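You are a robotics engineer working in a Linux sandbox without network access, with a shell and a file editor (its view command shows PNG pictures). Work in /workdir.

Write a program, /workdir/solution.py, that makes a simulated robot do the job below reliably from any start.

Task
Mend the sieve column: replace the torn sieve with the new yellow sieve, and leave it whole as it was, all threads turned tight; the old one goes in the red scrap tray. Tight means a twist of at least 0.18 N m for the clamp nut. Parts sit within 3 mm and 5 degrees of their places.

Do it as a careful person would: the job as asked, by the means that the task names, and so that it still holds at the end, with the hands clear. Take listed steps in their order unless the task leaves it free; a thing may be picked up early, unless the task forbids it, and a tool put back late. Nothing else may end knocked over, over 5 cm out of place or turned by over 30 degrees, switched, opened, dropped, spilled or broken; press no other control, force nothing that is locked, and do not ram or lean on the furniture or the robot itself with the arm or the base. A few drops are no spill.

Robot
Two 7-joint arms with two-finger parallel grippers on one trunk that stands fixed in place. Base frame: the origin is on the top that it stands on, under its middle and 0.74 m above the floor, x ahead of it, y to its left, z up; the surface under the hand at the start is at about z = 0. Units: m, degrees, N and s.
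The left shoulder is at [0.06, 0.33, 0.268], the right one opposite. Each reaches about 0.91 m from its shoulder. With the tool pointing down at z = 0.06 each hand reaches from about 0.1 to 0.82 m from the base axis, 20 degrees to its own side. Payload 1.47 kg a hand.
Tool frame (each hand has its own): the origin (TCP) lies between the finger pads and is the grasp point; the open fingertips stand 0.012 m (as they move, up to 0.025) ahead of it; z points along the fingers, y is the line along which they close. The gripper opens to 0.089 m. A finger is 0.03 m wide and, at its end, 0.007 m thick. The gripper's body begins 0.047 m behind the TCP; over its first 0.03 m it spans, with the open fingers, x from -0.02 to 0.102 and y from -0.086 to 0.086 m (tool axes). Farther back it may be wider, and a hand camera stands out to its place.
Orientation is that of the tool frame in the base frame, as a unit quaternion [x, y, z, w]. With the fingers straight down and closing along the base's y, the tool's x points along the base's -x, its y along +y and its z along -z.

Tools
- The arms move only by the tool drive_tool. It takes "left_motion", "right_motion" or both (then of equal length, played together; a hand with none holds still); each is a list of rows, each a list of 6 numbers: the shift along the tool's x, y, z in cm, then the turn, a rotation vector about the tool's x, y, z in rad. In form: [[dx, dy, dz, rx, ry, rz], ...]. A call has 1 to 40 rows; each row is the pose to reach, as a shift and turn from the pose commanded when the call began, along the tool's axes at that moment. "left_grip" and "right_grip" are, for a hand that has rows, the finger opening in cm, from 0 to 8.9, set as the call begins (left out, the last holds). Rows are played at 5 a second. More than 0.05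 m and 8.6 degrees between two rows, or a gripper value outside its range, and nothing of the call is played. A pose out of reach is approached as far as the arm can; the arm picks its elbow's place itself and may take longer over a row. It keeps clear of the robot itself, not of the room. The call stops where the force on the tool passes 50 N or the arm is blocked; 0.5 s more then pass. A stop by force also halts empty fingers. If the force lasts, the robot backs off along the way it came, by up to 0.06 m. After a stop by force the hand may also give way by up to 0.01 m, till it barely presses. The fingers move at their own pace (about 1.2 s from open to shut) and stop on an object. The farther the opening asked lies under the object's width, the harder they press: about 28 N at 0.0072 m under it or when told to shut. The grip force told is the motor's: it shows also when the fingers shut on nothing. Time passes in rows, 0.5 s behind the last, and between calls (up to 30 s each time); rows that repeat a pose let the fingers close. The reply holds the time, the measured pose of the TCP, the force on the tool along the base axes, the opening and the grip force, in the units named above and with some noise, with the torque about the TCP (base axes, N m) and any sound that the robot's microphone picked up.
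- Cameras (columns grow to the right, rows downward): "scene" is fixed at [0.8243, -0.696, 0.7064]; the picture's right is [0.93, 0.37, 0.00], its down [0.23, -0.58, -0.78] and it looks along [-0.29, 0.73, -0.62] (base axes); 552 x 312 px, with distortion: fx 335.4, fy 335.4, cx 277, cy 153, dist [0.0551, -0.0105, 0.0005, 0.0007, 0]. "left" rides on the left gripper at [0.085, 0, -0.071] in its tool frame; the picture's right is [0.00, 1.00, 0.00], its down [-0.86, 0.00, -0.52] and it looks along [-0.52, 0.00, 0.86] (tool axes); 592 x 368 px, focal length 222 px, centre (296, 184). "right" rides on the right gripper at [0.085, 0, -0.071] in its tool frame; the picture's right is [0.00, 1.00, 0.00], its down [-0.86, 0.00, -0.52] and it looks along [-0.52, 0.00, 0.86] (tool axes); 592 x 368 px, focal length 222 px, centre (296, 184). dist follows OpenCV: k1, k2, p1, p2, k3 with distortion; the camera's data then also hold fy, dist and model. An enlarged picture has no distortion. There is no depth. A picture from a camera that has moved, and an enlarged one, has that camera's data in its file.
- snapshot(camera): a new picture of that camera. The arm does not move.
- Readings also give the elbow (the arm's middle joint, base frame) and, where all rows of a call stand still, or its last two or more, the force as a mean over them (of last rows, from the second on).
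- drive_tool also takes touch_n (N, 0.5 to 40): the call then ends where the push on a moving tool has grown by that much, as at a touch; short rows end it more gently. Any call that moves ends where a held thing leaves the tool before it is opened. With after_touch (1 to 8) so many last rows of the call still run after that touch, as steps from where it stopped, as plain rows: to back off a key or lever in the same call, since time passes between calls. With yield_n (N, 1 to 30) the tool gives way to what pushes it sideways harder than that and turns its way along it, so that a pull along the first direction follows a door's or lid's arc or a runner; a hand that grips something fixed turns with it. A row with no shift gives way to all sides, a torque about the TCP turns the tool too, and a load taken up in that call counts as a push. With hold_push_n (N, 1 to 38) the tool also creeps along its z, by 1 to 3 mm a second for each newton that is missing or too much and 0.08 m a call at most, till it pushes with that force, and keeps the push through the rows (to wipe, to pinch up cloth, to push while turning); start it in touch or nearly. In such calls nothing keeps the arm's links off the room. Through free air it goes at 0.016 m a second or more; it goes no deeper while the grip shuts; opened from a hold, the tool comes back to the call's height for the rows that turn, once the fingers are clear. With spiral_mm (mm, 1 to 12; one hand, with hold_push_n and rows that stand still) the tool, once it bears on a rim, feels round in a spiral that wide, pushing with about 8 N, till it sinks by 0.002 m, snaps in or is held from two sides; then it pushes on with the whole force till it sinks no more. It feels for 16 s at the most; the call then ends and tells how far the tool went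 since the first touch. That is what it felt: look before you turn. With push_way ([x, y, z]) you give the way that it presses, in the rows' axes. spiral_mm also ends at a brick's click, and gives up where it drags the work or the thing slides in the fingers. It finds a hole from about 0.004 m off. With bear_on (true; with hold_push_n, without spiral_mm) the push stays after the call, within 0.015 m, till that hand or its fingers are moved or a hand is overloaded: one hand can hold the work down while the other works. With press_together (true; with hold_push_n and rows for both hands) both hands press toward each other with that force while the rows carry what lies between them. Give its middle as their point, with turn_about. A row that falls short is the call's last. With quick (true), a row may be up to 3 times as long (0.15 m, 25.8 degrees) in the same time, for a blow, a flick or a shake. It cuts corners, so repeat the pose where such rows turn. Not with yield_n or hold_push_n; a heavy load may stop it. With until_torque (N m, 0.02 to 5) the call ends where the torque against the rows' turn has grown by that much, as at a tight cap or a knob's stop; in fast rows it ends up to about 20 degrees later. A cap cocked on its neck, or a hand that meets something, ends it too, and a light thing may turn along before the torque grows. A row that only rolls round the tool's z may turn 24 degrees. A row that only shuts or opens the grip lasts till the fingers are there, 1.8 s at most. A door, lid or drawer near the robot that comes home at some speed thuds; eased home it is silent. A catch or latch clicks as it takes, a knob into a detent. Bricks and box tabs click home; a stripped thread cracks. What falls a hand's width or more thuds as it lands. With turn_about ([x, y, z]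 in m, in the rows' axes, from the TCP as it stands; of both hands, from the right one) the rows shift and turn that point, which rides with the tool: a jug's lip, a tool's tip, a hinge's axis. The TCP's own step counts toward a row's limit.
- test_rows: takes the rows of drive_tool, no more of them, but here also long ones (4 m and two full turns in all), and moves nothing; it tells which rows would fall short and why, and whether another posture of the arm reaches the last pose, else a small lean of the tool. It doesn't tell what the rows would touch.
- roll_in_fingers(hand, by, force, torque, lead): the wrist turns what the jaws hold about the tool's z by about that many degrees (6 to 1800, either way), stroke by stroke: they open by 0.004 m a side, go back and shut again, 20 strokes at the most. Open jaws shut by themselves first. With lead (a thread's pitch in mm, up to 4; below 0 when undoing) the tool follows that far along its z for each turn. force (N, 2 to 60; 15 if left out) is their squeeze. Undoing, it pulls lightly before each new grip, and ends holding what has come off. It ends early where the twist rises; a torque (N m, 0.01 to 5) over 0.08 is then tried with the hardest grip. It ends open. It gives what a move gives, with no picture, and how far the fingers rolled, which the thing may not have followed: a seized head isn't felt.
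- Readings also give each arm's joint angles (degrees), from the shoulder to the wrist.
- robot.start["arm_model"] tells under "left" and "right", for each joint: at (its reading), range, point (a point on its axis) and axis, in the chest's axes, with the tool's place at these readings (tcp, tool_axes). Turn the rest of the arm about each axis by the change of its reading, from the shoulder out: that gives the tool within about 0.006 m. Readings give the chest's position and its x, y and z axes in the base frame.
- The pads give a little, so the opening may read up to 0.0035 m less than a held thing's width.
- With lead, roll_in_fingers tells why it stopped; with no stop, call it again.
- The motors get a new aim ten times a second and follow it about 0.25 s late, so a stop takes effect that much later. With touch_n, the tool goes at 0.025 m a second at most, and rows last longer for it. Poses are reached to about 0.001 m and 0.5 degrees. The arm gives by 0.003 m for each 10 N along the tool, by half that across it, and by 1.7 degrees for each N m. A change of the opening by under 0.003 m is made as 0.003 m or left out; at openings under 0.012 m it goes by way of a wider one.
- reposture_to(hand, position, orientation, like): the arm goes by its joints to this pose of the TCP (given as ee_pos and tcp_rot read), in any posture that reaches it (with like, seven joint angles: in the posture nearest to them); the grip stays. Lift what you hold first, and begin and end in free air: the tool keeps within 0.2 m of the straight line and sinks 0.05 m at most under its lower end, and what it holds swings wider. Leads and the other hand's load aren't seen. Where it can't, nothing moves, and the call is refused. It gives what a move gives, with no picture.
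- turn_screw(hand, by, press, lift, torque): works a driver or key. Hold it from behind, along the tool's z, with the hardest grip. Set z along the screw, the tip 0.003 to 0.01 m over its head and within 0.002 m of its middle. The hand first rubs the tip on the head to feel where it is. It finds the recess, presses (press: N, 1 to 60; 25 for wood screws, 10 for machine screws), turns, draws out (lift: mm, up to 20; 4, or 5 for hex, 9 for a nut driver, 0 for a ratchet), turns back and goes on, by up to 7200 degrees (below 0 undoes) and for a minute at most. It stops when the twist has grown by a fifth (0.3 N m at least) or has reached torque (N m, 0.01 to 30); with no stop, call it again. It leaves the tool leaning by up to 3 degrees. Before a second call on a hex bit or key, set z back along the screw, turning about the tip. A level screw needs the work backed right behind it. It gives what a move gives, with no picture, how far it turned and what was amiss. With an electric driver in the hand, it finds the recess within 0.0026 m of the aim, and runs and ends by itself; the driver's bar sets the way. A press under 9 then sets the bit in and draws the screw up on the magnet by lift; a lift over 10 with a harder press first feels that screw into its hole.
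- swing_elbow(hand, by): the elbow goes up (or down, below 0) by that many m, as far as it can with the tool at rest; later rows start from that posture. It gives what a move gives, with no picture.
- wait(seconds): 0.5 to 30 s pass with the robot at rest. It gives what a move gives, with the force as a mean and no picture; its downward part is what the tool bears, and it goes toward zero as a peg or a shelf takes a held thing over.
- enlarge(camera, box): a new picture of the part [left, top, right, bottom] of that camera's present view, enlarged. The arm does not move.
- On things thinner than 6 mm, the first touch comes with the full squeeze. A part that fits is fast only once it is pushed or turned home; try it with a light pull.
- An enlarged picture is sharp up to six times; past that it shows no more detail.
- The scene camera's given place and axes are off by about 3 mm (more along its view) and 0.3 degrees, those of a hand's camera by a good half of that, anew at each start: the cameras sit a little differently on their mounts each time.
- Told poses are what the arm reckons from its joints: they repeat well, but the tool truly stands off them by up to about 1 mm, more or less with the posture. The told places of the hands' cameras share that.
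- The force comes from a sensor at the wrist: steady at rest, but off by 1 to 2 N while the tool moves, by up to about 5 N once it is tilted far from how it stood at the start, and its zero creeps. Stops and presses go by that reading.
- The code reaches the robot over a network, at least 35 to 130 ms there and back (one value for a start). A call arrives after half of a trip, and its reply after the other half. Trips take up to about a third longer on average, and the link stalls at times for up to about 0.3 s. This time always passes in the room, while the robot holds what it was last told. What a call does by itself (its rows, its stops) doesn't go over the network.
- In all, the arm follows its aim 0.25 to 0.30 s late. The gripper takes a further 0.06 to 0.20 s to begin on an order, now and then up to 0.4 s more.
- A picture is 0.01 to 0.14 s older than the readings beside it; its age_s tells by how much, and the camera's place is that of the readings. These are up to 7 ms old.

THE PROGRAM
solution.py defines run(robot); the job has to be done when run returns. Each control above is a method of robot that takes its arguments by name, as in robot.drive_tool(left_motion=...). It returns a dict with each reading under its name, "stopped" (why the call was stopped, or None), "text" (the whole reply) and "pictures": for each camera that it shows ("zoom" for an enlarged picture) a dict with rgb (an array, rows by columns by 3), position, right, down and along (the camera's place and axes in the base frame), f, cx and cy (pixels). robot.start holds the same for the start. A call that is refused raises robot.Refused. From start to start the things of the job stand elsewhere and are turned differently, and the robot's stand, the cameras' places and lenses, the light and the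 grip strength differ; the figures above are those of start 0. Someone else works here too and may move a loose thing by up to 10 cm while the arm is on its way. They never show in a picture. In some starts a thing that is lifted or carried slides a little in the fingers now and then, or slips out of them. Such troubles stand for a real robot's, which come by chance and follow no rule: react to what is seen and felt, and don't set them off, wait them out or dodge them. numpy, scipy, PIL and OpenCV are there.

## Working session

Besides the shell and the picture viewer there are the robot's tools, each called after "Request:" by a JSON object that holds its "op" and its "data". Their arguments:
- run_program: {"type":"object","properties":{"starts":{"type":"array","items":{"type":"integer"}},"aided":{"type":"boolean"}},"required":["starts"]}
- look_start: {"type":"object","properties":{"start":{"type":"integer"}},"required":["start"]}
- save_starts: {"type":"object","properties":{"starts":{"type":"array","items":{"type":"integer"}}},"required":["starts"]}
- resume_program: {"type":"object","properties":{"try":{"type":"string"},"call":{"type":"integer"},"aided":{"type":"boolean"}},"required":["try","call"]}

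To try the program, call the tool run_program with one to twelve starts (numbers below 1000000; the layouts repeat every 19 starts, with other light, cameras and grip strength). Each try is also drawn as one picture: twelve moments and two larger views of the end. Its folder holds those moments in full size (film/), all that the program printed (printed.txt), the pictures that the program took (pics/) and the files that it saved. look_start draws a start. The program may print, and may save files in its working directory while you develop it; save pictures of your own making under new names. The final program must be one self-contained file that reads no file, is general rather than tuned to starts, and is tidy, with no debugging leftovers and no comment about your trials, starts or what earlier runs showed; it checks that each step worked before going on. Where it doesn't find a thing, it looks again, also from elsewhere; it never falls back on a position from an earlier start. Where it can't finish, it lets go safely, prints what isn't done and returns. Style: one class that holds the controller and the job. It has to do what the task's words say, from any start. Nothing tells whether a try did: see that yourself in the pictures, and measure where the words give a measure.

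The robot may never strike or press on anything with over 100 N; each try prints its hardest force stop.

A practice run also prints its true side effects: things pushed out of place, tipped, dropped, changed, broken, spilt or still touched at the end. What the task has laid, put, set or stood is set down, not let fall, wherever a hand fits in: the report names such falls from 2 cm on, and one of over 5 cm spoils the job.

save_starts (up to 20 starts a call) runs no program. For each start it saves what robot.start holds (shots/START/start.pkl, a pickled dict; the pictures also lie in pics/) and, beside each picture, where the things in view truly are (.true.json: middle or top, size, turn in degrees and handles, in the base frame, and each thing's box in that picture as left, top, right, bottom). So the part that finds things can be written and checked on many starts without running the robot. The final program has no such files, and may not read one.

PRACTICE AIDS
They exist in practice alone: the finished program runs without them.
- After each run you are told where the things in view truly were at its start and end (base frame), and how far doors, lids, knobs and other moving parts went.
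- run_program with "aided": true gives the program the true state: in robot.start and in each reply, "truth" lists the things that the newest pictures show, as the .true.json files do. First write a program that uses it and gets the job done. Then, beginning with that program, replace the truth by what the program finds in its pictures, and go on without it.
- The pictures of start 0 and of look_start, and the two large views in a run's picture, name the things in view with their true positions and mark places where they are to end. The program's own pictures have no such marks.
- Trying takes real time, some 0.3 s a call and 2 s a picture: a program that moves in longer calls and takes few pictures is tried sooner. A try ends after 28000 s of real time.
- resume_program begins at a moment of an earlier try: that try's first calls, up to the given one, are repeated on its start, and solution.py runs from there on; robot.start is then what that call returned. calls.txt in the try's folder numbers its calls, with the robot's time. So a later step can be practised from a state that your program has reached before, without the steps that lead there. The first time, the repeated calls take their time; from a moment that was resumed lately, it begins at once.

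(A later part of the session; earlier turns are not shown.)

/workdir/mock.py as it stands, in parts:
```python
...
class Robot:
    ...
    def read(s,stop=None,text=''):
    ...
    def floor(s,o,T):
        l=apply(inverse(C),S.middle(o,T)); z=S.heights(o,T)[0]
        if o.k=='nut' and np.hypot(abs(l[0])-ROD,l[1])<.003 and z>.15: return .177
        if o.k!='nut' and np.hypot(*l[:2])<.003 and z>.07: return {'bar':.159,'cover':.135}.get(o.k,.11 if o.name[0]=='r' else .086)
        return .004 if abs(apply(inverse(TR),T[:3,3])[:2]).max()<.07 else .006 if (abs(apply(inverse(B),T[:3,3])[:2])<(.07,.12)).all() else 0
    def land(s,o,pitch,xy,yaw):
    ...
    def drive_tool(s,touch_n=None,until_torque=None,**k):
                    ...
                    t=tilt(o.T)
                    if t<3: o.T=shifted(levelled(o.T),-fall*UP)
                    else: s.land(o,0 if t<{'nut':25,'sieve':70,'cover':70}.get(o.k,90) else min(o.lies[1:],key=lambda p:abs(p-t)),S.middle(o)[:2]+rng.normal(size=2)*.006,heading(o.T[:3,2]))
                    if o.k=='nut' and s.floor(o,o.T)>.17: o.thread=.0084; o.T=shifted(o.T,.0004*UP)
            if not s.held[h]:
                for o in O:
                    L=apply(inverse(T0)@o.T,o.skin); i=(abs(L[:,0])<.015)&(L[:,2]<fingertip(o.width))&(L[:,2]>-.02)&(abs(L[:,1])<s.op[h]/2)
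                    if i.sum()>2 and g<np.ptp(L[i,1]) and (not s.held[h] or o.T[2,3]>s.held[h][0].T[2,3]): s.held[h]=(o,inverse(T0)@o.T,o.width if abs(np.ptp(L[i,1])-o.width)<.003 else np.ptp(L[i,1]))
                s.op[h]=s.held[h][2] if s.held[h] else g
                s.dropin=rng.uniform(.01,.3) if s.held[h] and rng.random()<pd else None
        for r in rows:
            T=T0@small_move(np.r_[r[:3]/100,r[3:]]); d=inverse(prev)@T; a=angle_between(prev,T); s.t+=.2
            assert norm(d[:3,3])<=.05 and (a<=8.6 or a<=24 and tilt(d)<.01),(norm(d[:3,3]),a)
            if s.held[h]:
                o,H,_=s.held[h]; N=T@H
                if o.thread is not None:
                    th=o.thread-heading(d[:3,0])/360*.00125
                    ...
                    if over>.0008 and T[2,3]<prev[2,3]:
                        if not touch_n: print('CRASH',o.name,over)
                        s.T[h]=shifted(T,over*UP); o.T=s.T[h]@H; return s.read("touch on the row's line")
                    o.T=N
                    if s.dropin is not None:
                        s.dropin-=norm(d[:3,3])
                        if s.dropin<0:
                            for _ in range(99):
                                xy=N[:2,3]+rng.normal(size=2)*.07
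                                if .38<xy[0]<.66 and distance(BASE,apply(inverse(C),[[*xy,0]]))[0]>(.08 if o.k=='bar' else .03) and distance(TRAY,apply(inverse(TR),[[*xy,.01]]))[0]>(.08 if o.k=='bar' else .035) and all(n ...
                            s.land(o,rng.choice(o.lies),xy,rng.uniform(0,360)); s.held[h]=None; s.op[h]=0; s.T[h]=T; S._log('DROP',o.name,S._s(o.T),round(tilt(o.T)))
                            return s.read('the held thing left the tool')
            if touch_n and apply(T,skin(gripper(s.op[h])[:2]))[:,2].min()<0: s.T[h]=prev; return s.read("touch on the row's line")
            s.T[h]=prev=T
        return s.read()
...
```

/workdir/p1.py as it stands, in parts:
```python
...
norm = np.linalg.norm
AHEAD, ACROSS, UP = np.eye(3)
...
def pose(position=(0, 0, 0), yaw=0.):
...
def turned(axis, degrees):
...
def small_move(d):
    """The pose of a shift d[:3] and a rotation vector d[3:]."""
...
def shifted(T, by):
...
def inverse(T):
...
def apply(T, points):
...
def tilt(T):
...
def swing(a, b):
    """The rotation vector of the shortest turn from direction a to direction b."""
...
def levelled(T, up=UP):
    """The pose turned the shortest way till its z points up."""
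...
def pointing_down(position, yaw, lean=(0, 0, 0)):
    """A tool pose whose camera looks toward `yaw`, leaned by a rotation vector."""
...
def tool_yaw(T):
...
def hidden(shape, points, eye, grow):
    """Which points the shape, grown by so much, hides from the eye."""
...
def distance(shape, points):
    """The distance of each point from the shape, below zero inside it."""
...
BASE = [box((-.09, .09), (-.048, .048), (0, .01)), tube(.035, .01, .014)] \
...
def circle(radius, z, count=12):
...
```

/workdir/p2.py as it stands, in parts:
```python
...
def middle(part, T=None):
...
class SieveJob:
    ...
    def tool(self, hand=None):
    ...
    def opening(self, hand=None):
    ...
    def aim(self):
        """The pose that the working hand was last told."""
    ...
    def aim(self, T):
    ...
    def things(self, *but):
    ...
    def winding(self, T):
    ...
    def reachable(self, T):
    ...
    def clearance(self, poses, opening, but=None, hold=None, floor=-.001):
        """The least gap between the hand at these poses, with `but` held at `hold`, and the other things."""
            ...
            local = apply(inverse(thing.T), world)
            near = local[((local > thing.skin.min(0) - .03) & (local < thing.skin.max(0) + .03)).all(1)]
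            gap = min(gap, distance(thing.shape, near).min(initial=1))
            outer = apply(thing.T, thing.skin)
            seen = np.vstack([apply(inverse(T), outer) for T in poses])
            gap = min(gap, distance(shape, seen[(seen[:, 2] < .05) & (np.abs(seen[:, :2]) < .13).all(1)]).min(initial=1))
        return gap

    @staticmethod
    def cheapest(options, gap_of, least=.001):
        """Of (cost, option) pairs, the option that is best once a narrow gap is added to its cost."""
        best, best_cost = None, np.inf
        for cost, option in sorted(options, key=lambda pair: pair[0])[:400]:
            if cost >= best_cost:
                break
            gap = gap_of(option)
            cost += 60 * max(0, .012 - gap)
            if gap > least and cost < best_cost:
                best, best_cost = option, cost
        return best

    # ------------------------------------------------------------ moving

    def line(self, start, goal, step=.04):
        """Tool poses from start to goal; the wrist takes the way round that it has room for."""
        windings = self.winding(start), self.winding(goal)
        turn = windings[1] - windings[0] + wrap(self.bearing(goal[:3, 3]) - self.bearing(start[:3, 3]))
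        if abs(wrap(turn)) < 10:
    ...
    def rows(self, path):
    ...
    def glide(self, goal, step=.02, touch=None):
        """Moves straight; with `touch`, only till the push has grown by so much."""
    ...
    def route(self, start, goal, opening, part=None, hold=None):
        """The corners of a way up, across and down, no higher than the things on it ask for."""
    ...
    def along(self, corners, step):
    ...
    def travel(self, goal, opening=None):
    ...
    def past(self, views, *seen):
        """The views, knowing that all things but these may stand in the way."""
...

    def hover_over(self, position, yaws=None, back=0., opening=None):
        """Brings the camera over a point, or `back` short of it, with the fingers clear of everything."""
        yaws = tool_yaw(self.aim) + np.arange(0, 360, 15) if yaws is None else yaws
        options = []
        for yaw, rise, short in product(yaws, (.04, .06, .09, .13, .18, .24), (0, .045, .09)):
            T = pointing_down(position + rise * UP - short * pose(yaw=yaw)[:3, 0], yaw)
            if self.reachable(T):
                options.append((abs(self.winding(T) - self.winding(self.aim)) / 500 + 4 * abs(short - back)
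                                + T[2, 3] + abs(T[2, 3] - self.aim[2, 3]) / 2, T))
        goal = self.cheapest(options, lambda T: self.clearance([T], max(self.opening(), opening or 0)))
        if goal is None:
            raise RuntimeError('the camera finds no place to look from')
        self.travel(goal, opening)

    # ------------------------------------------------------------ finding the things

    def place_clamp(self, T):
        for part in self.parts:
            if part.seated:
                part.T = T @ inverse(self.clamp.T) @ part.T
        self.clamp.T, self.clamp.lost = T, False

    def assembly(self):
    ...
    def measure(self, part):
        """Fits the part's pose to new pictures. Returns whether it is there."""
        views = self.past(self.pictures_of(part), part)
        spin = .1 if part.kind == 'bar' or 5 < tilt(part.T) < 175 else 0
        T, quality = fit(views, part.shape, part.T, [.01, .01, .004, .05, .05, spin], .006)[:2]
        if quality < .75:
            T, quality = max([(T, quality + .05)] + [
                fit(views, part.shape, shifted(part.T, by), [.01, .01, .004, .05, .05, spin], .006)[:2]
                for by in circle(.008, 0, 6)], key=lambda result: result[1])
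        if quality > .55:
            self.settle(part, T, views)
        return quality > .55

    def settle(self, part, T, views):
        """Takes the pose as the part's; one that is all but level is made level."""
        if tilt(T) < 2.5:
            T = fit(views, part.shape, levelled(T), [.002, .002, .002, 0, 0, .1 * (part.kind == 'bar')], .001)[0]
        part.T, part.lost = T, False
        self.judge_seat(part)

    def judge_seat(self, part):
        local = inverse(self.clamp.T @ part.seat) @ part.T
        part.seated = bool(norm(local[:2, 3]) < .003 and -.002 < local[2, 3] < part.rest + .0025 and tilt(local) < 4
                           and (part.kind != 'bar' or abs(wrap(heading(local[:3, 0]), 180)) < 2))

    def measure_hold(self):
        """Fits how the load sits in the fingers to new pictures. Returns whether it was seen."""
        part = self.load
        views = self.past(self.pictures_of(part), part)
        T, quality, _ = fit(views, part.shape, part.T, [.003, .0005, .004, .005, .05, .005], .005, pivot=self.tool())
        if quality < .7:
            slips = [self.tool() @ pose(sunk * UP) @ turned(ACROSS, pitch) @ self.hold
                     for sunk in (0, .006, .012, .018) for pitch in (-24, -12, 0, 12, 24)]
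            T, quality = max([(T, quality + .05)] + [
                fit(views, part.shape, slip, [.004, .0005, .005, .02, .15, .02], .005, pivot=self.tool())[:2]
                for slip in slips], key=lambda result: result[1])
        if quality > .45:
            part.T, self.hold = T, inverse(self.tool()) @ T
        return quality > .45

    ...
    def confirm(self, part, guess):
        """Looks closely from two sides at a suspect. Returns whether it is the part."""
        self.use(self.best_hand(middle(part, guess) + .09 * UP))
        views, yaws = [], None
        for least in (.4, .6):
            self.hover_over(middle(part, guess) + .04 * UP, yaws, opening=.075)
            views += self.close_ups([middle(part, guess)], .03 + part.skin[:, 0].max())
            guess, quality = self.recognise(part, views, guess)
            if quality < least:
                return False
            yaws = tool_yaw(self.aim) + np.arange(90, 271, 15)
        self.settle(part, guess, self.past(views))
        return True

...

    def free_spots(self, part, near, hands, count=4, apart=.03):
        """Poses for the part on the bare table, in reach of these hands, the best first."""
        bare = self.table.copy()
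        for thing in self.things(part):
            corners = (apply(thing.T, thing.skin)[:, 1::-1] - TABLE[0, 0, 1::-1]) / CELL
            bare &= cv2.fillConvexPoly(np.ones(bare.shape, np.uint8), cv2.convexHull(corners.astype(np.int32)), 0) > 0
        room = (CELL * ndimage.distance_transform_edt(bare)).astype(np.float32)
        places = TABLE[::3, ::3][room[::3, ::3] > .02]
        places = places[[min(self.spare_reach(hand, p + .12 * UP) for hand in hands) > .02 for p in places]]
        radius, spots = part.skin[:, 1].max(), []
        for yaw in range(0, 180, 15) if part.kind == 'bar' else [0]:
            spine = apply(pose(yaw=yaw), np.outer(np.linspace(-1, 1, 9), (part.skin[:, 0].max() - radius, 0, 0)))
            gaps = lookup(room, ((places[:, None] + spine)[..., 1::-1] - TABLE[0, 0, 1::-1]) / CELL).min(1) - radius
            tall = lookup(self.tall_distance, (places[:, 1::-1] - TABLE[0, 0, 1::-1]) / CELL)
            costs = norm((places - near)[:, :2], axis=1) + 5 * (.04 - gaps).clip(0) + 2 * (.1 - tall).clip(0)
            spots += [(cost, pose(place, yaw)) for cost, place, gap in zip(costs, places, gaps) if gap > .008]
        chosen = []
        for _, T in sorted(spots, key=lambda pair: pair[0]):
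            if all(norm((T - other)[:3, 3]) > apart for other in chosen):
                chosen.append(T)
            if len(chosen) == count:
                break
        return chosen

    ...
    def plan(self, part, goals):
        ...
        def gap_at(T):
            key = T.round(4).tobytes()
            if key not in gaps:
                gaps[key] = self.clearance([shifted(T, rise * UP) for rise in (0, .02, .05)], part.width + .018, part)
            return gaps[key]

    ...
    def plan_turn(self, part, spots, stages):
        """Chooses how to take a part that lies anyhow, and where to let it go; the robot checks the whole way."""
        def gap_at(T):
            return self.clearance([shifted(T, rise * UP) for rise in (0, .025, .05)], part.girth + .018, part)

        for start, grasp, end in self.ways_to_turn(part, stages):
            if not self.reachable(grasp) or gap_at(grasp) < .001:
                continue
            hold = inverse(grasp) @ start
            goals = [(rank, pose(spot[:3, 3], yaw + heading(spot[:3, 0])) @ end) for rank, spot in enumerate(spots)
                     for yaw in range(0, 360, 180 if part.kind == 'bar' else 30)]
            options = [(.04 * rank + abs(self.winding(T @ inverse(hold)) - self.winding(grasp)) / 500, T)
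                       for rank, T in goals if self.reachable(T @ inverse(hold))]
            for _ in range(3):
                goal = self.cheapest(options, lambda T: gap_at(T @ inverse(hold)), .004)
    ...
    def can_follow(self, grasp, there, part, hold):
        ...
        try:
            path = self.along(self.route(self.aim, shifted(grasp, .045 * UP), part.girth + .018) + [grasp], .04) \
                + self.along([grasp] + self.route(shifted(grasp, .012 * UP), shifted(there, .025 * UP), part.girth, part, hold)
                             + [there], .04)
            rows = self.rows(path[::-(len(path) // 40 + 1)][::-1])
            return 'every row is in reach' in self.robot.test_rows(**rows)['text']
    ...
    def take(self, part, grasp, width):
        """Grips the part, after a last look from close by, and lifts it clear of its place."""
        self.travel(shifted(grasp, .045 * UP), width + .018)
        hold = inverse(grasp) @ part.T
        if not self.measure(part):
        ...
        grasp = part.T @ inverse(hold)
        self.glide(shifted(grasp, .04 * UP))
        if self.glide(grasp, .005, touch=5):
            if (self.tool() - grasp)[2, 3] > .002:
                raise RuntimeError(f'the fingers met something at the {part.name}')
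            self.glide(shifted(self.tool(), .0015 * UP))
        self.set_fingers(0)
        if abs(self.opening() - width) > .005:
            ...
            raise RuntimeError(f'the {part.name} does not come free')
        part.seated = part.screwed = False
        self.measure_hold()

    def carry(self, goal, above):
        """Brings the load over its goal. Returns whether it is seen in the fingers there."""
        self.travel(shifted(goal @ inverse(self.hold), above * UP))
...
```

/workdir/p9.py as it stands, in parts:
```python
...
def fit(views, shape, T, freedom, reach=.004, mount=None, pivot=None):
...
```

```bash
cd /workdir && cat > ed.py <<'E'
class Ed:
    def __init__(s,f): s.f=f; s.s=open(f).read()
    def rep(s,a,b,new):
        i=s.s.index(a); j=s.s.index(b,i+1); s.s=s.s[:i]+new+s.s[j:]; return s
    def sub(s,a,b):
        assert s.s.count(a)==1,(s.s.count(a),a); s.s=s.s.replace(a,b); return s
    def save(s): open(s.f,'w').write(s.s)
E
python - <<'E'
from ed import Ed
e=Ed('p2.py')
e.rep("    def settle(","    def judge_seat",'''    def settle(self, part, T, quality, views):
        """Takes the pose as the part's, or the level one if that fits about as well."""
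        if tilt(T) < 8:
            level, as_good, _ = fit(views, part.shape, levelled(T), [.002, .002, .002, 0, 0, .1 * (part.kind == 'bar')], .0015)
            T = level if as_good > quality - .07 or tilt(T) < 2 else T
        part.T, part.lost = T, False
        self.judge_seat(part)

''')
e.rep("        if quality < .75:","    def settle",'''        for by in circle(.008, 0, 6) if quality < .7 else []:
            other = fit(views, part.shape, shifted(part.T, by), [.01, .01, .004, .05, .05, spin], .006)[:2]
            T, quality = other if other[1] > quality + .03 else (T, quality)
        if quality > .55:
            self.settle(part, T, quality, views)
        return quality > .55

''')
e.rep("        if quality < .7:\n            slips","        if quality > .45:",'''        for sunk, pitch in product((0, .006, .012, .018), (-24, -12, 0, 12, 24)) if quality < .7 else []:
            other = fit(views, part.shape, self.tool() @ pose(sunk * UP) @ turned(ACROSS, pitch) @ self.hold,
                        [.004, .0005, .005, .02, .15, .02], .005, pivot=self.tool())[:2]
            T, quality = other if other[1] > quality + .03 else (T, quality)
''')
e.sub("self.settle(part, guess, self.past(views))","self.settle(part, guess, quality, self.past(views))")
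e.rep("    def hover_over(","    # ------------------------------------------------------------ finding",'''    def hover_over(self, point, yaws=None, back=0., above=.04, opening=None):
        """Brings the hand over a point, or `back` short of it, clear of everything and with the point in sight."""
        yaws = tool_yaw(self.aim) + np.arange(0, 360, 15) if yaws is None else yaws
        others = [thing for thing in self.things() if distance(thing.shape, apply(inverse(thing.T), [point]))[0] > .007]
        options = []
        for yaw, rise, short in product(yaws, (0, .02, .05, .09, .14, .2), (0, .045, .09)):
            T = pointing_down(point + (above + rise) * UP - short * pose(yaw=yaw)[:3, 0], yaw)
            if self.reachable(T):
                options.append((abs(self.winding(T) - self.winding(self.aim)) / 500 + 4 * abs(short - back)
                                + T[2, 3] + abs(T[2, 3] - self.aim[2, 3]) / 2, T))

        def gap_of(T):
            sight = np.array([point, (T @ self.cameras[self.hand])[:3, 3]])
            blind = any(hidden(thing.shape, local[:1], local[1], .006)[0]
                        for thing in others for local in [apply(inverse(thing.T), sight)])
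            return min(self.clearance([T], max(self.opening(), opening or 0)), .002 if blind else 1)

        goal = self.cheapest(options, gap_of)
        if goal is None:
            raise RuntimeError('the camera finds no place to look from')
        self.travel(goal, opening)

''')
e.sub("self.hover_over(middle(part, guess) + .04 * UP, yaws, opening=.075)","self.hover_over(middle(part, guess), yaws, above=.08, opening=.075)")
e.sub("""        self.travel(shifted(grasp, .045 * UP), width + .018)
        hold""","""        self.travel(self.before(grasp), width + .018)
        hold""")
e.sub("""        self.glide(shifted(grasp, .04 * UP))
        if self.glide(grasp, .005, touch=5):
            if (self.tool() - grasp)[2, 3] > .002:
                raise RuntimeError(f'the fingers met something at the {part.name}')
            self.glide(shifted(self.tool(), .0015 * UP))
""","""        self.glide(self.before(grasp))
        if self.glide(grasp, .005, touch=5):
            if (inverse(self.tool()) @ grasp)[2, 3] > .002:
                self.glide(self.before(grasp))
                raise RuntimeError(f'the fingers met something at the {part.name}')
            self.glide(shifted(self.tool(), .0015 * UP))
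""")
e.sub("""        part.seated = part.screwed = False
        self.measure_hold()
""","""        part.seated = part.screwed = False
        if tilt(grasp) < 170:
            self.glide(shifted(self.before(grasp), rise * UP), .005, touch=8)
        self.measure_hold()
""")
e.sub("    def free_spots(",'''    @staticmethod
    def before(grasp):
        """Where the hand comes from; a leaning hand comes from farther off, to get under overhangs."""
        return grasp @ pose((-.045 if tilt(grasp) > 170 else -.07) * UP)

    def gap_on_way(self, part, grasp, opening):
        """The least gap for the hand on its way down to the grasp."""
        before = self.before(grasp)
        poses = [grasp, (grasp + before) / 2] + [shifted(before, rise * UP) for rise in np.arange(0, .21 - before[2, 3], .03)]
        return self.clearance(poses[:3 if tilt(grasp) > 170 else None] + [before], opening, part)

    def free_spots(''')
e.sub("self.clearance([shifted(T, rise * UP) for rise in (0, .02, .05)], part.width + .018, part)","self.gap_on_way(part, T, part.width + .018)")
e.sub("gap_at(grasp) < .001","self.gap_on_way(part, grasp, part.girth + .018) < .001")
e.sub("for rise in (0, .025, .05)], part.girth + .018, part)","for rise in (0, .03, .06, .1, .14)], part.girth + .018, part)")
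e.rep("            path = self.along(self.route(self.aim, shifted(grasp, .045","            rows = self.rows(path[",'''            before = self.before(grasp)
            path = self.along(self.route(self.aim, before, part.girth + .018) + [grasp]
                              + self.route(before, shifted(there, .025 * UP), part.girth, part, hold) + [there], .04)
''')
e.save()
e=Ed('mock.py')
e.sub("        return .004 if abs","        if abs(l[0])<.09 and abs(l[1])<.048: return .01\n        return .004 if abs")
e.sub("distance(BASE,apply(inverse(C),[[*xy,0]]))[0]>(.08 if o.k=='bar' else .03)","distance(BASE[1:],apply(inverse(C),[[*xy,.03]]))[0]>{'bar':.08,'nut':.018}.get(o.k,.036)")
e.sub("rng.normal(size=2)*.07","rng.normal(size=2)*.05")
e.sub("                s.op[h]=s.held[h][2] if","""                if s.held[h] and s.held[h][0].thread is None:
                    o,H,w=s.held[h]; c=apply(H,o.waist*UP); a=H[:3,2]*(1,0,1); H=shifted(small_move(np.r_[0,0,0,swing(H[:3,2],a/norm(a))])@shifted(H,-c),c*(1,0,1)); s.held[h]=(o,H,w)
                s.op[h]=s.held[h][2] if""")
e.save()
E
cat p1.py p2.py p9.py > solution.py; (timeout 570 python mock.py 1 1 .5 & timeout 570 python mock.py 2 2 .5; wait); for d in 1_1 2_2; do echo == $d; grep '!!\|DROP\|suspects\|recognise\|plan_turn\|Error\|END' mk/$d/log.txt | cut -c1-170 | head -50; done
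```

```text
Stopped: the clamp nut is not to be found. Not done: take off the clamp nut, take off the clamp nut, take off the clamp bar, take off the sieve cover, take off the red sieve, scrap the torn sieve, put on the yellow sieve, put on the red sieve, put on the sieve cover, put on the clamp bar, screw on the clamp nut, screw on the clamp nut, check on the torn sieve
2 2 t 295 [('clamp n', [-129, 18, 14]), ('clamp n', [66, 0, 169]), ('clamp b', [0, 0, 159]), ('sieve c', [0, 0, 135]), ('red sie', [0, 0, 110]), ('torn si', [193, 29, 86]), ('yellow ', [207, 357, 6])]
Stopped: the hand has no room to take the clamp nut. Not done: screw on the clamp nut, screw on the clamp nut, check on the torn sieve
1 1 t 671 [('clamp n', [-60, -1, 10]), ('clamp n', [156, 11, 0]), ('clamp b', [0, 0, 159]), ('sieve c', [0, 0, 135]), ('red sie', [0, 0, 110]), ('torn si', [0, 0, 4]), ('yellow ', [0, 0, 86])]
== 1_1
 204 p84   288.2     DROP red sieve <0.5269 -0.1383 0.0300 y-87.4 t90.0> 90
 205 p84   290.9     !! travel the red sieve slipped out of the fingers
 215 p88   308.4    suspects 46 [8, 5, 11, 11, 12, 12, 31, 31] [[0.542, -0.138, 0.03]]
 217 p89   310.1     recognise (<0.5269 -0.1383 0.0300 y179.1 t90.2>,0.8483) TRUE d=[ 0. -0. -0.] yaw -87 tilt 90
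 219 p90   313.2     recognise (<0.5269 -0.1383 0.0301 y-178.9 t90.1>,0.8689) TRUE d=[0. 0. 0.] yaw -87 tilt 90
 287 p126  380.5    plan_turn -> (<0.5426 -0.1376 0.0405 y-177.6 t170.0>,<0.3546 -0.1556 0.0088 y60.0 t20.0>)
 295 p128  392.3      DROP red sieve <0.4656 -0.1280 0.0000 y-146.7 t0.0> 0
 296 p128  394.8      !! travel the red sieve slipped out of the fingers
 306 p132  411.9    suspects 58 [5, 5, 21, 21, 25, 189, 25, 22] [[0.466, -0.128, 0.015]]
 308 p133  413.6     recognise (<0.4655 -0.1281 -0.0001 y-120.0 t0.1>,0.9567) TRUE d=[-0.  -0.1 -0.1] yaw -147 tilt 0
 310 p134  416.7     recognise (<0.4656 -0.1280 0.0000 y150.0 t0.1>,0.9671) TRUE d=[-0.  0.  0.] yaw -147 tilt 0
 409 p188  500.2      DROP clamp nut <0.5221 -0.0818 0.0067 y9.2 t57.0> 57
 410 p188  502.7      !! travel the clamp nut slipped out of the fingers
 420 p192  519.8     suspects 830 [3, 3, 8, 5, 7, 6, 5, 11] [[0.526, -0.09, 0.012], [0.412, 0.194, 0.01]]
 422 p193  521.5      recognise (<0.5220 -0.0815 0.0066 y-60.0 t60.3>,0.8357) TRUE d=[-0.1 -0.1 -0.6] yaw 9 tilt 57
 424 p194  524.6      recognise (<0.5221 -0.0817 0.0068 y-60.1 t57.3>,0.7418) TRUE d=[-0.   0.1  0.1] yaw 9 tilt 57
 426 p195  524.6     plan_turn -> (<0.5319 -0.0998 0.0293 y119.6 t170.0>,<0.5200 -0.0880 0.0000 y120.0 t0.0>)
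 447 p201  550.7      DROP clamp nut <0.4126 -0.0930 0.0000 y38.1 t0.0> 0
 448 p201  552.4      !! travel the clamp nut slipped out of the fingers
 458 p205  569.5     suspects 845 [7, 9, 8, 5, 7, 5, 8, 9] [[0.413, -0.093, 0.01], [0.412, 0.194, 0.01]]
 460 p206  571.4      recognise (<0.4117 -0.0944 0.0079 y0.6 t22.8>,0.6977) TRUE d=[1.1 2.2 7.1] yaw 38 tilt 0
 462 p207  574.5      recognise (<0.4123 -0.0931 0.0000 y0.1 t1.0>,0.8292) TRUE d=[-0.1 -0.   0. ] yaw 38 tilt 0
 492 p222  606.3    suspects 804 [7, 137, 7, 100, 206, 117, 5, 137] [[0.58, 0.059, 0.02], [0.412, 0.194, 0.01]]
 494 p223  607.2     recognise (<0.5801 0.0590 0.0133 y-90.0 t4.4>,0.8539) TRUE d=[-0.   0.6  3.3] yaw 8 tilt 0
 496 p224  610.9     recognise (<0.5800 0.0591 0.0102 y60.0 t0.6>,0.7986) TRUE d=[-0.  -0.   0.2] yaw 8 tilt 0
 499 p226  612.2      !! plan_turn the hand has no room to take the clamp nut
 503 p227  617.1      !! plan_turn the hand has no room to take the clamp nut
 507 p228  622.4      !! plan_turn the hand has no room to take the clamp nut
 511 p229  627.5      !! plan_turn the hand has no room to take the clamp nut
 515 p230  632.6      !! plan_turn the hand has no room to take the clamp nut
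 519 p231  637.7      !! plan_turn the hand has no room to take the clamp nut
 523 p232  642.8      !! plan_turn the hand has no room to take the clamp nut
 527 p233  648.1      !! plan_turn the hand has no room to take the clamp nut
 531 p234  653.2      !! plan_turn the hand has no room to take the clamp nut
 535 p235  658.3      !! plan_turn the hand has no room to take the clamp nut
 539 p236  663.6      !! plan_turn the hand has no room to take the clamp nut
 542 p236  670.7  END real 199 cpu 198
== 2_2
  76 p30   125.4     DROP clamp nut <0.3953 -0.1753 0.0138 y123.6 t90.0> 90
  77 p30   127.9     !! travel the clamp nut slipped out of the fingers
  87 p34   143.8    suspects 715 [3, 3, 8, 4, 6, 156, 120, 119] [[0.387, -0.181, 0.014], [0.565, -0.078, 0.18]]
  89 p35   144.9     recognise (<0.3809 -0.1859 0.0067 y60.0 t14.0>,0.3985) TRUE d=[-4.5 -2.5  3.1] yaw 124 tilt 90
  91 p36   151.2     recognise (<0.2768 -0.0767 0.0076 y180.0 t64.3>,0.372) TRUE d=[-119.1  104.4   -1.7] yaw 124 tilt 90
  93 p37   153.7     recognise (<0.2422 -0.1429 0.0329 y-10.6 t115.3>,0.372) TRUE d=[-134.8   38.2   14.6] yaw 124 tilt 90
  95 p38   157.0     recognise (<0.2768 0.0753 0.0076 y180.0 t64.3>,0.372) TRUE d=[-119.1  256.4   -1.7] yaw 124 tilt 90
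 103 p42   170.2    suspects 669 [3, 3, 6, 8, 5, 5, 5, 8] [[0.387, -0.181, 0.014], [0.565, -0.078, 0.18]]
 105 p43   175.3     recognise (<0.2818 -0.0359 0.0231 y-180.0 t63.9>,0.372) TRUE d=[-114.1  145.2   13.9] yaw 124 tilt 90
 107 p44   177.6     recognise (<0.2748 0.0126 0.0057 y-151.5 t59.7>,0.372) TRUE d=[-120.7  193.8   -2.8] yaw 124 tilt 90
 109 p45   180.7     recognise (<0.1654 -0.2159 0.0254 y89.9 t88.7>,0.364) TRUE d=[-221.   -24.3   11.8] yaw 124 tilt 90
 111 p46   184.4     recognise (<0.2372 0.1793 0.0127 y-90.0 t93.3>,0.487) TRUE d=[-149.3  370.8   -1.7] yaw 124 tilt 90
 113 p47   188.3     recognise (<0.2354 0.1796 0.0191 y-90.1 t93.3>,0.3002) TRUE d=[-151.1  371.2    4.7] yaw 124 tilt 90
 120 p51   199.6    suspects 696 [4, 8, 4, 3, 9, 5, 8, 5] [[0.387, -0.181, 0.014], [0.565, -0.078, 0.18]]
 122 p52   201.5     recognise (<0.6682 0.0008 0.0142 y-0.1 t87.3>,0.3765) TRUE d=[ 113.7   78.9 -164.8] yaw 35 tilt 0
 125 p53   209.3     recognise (<0.7026 0.0959 0.0068 y-180.0 t67.2>,0.3842) TRUE d=[ 127.9  174.  -168.7] yaw 35 tilt 0
 127 p54   214.0     recognise (<0.1773 0.2971 0.0178 y-120.0 t90.0>,0) TRUE d=[-214.5  469.1    4. ] yaw 124 tilt 90
 130 p55   219.8     recognise (<0.7012 -0.0719 0.0074 y-180.0 t66.6>,0.3864) TRUE d=[ 126.5    6.3 -167.9] yaw 35 tilt 0
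 137 p59   231.9    suspects 683 [4, 3, 5, 7, 5, 4, 3, 344] [[0.387, -0.181, 0.014], [0.565, -0.078, 0.18]]
 139 p60   236.8     recognise (<0.2335 0.1280 0.0187 y-0.1 t118.9>,0.372) TRUE d=[-143.9  309.    -0.1] yaw 124 tilt 90
 141 p61   242.3     recognise (<0.6858 -0.2959 0.0211 y-180.0 t107.3>,0.3842) TRUE d=[ 130.7 -217.8 -161.5] yaw 35 tilt 0
 143 p62   243.8     recognise (<0.6844 -0.4400 0.0216 y-180.0 t101.9>,0.3842) TRUE d=[ 308.1 -258.9    5.7] yaw 124 tilt 90
 145 p63   244.9     recognise (<0.6844 -0.3840 0.0216 y-180.0 t101.9>,0.3842) TRUE d=[ 308.1 -202.9    5.7] yaw 124 tilt 90
 153 p67   257.9    suspects 607 [8, 4, 8, 3, 4, 5, 8, 7] [[0.387, -0.181, 0.014], [0.565, -0.078, 0.18]]
 155 p68   259.8     recognise (<0.4820 0.3078 0.0190 y59.8 t62.5>,0.4829) TRUE d=[ -78.8  394.3 -155.7] yaw 35 tilt 0
 157 p69   262.9     recognise (<0.4754 0.3355 0.0258 y90.2 t107.0>,0.4258) TRUE d=[ -89.2  403.6 -156.8] yaw 35 tilt 0
 159 p70   264.8     recognise (<0.6891 0.2721 0.0227 y0.0 t111.0>,0.3842) TRUE d=[ 133.8  350.2 -160.6] yaw 35 tilt 0
 161 p71   266.1     recognise (<0.6742 0.1867 0.0206 y-179.8 t106.5>,0.3742) TRUE d=[ 119.2  264.9 -161.9] yaw 35 tilt 0
 163 p72   268.2     recognise (<0.4552 0.3096 0.0035 y149.9 t51.9>,0.6562) TRUE d=[-117.2  391.6 -169.6] yaw 35 tilt 0
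 165 p73   271.3     recognise (<0.4686 0.3000 0.0236 y-159.1 t89.9>,0.3846) TRUE d=[-105.4  383.6 -155.9] yaw 35 tilt 0
 172 p77   281.6    suspects 600 [8, 6, 4, 5, 7, 6, 8, 136] [[0.387, -0.181, 0.014], [0.565, -0.078, 0.18]]
 174 p78   283.7     recognise (<0.6625 0.3120 0.0113 y0.0 t67.1>,0.3742) TRUE d=[ 107.1  390.1 -164.2] yaw 35 tilt 0
 176 p79   285.4     recognise (<0.6717 0.4720 0.0293 y-0.0 t73.1>,0.3842) TRUE d=[ 116.7  550.2 -147.2] yaw 35 tilt 0
 178 p80   286.5     recognise (<0.7039 0.4001 0.0302 y0.0 t104.4>,0.3765) TRUE d=[ 128.7  478.3 -151.9] yaw 35 tilt 0
 180 p81   288.2     recognise (<0.6756 0.5676 0.0299 y-0.0 t80.1>,0.3842) TRUE d=[ 120.9  645.7 -147.8] yaw 35 tilt 0
 183 p81   295.3  END real 119 cpu 119
```

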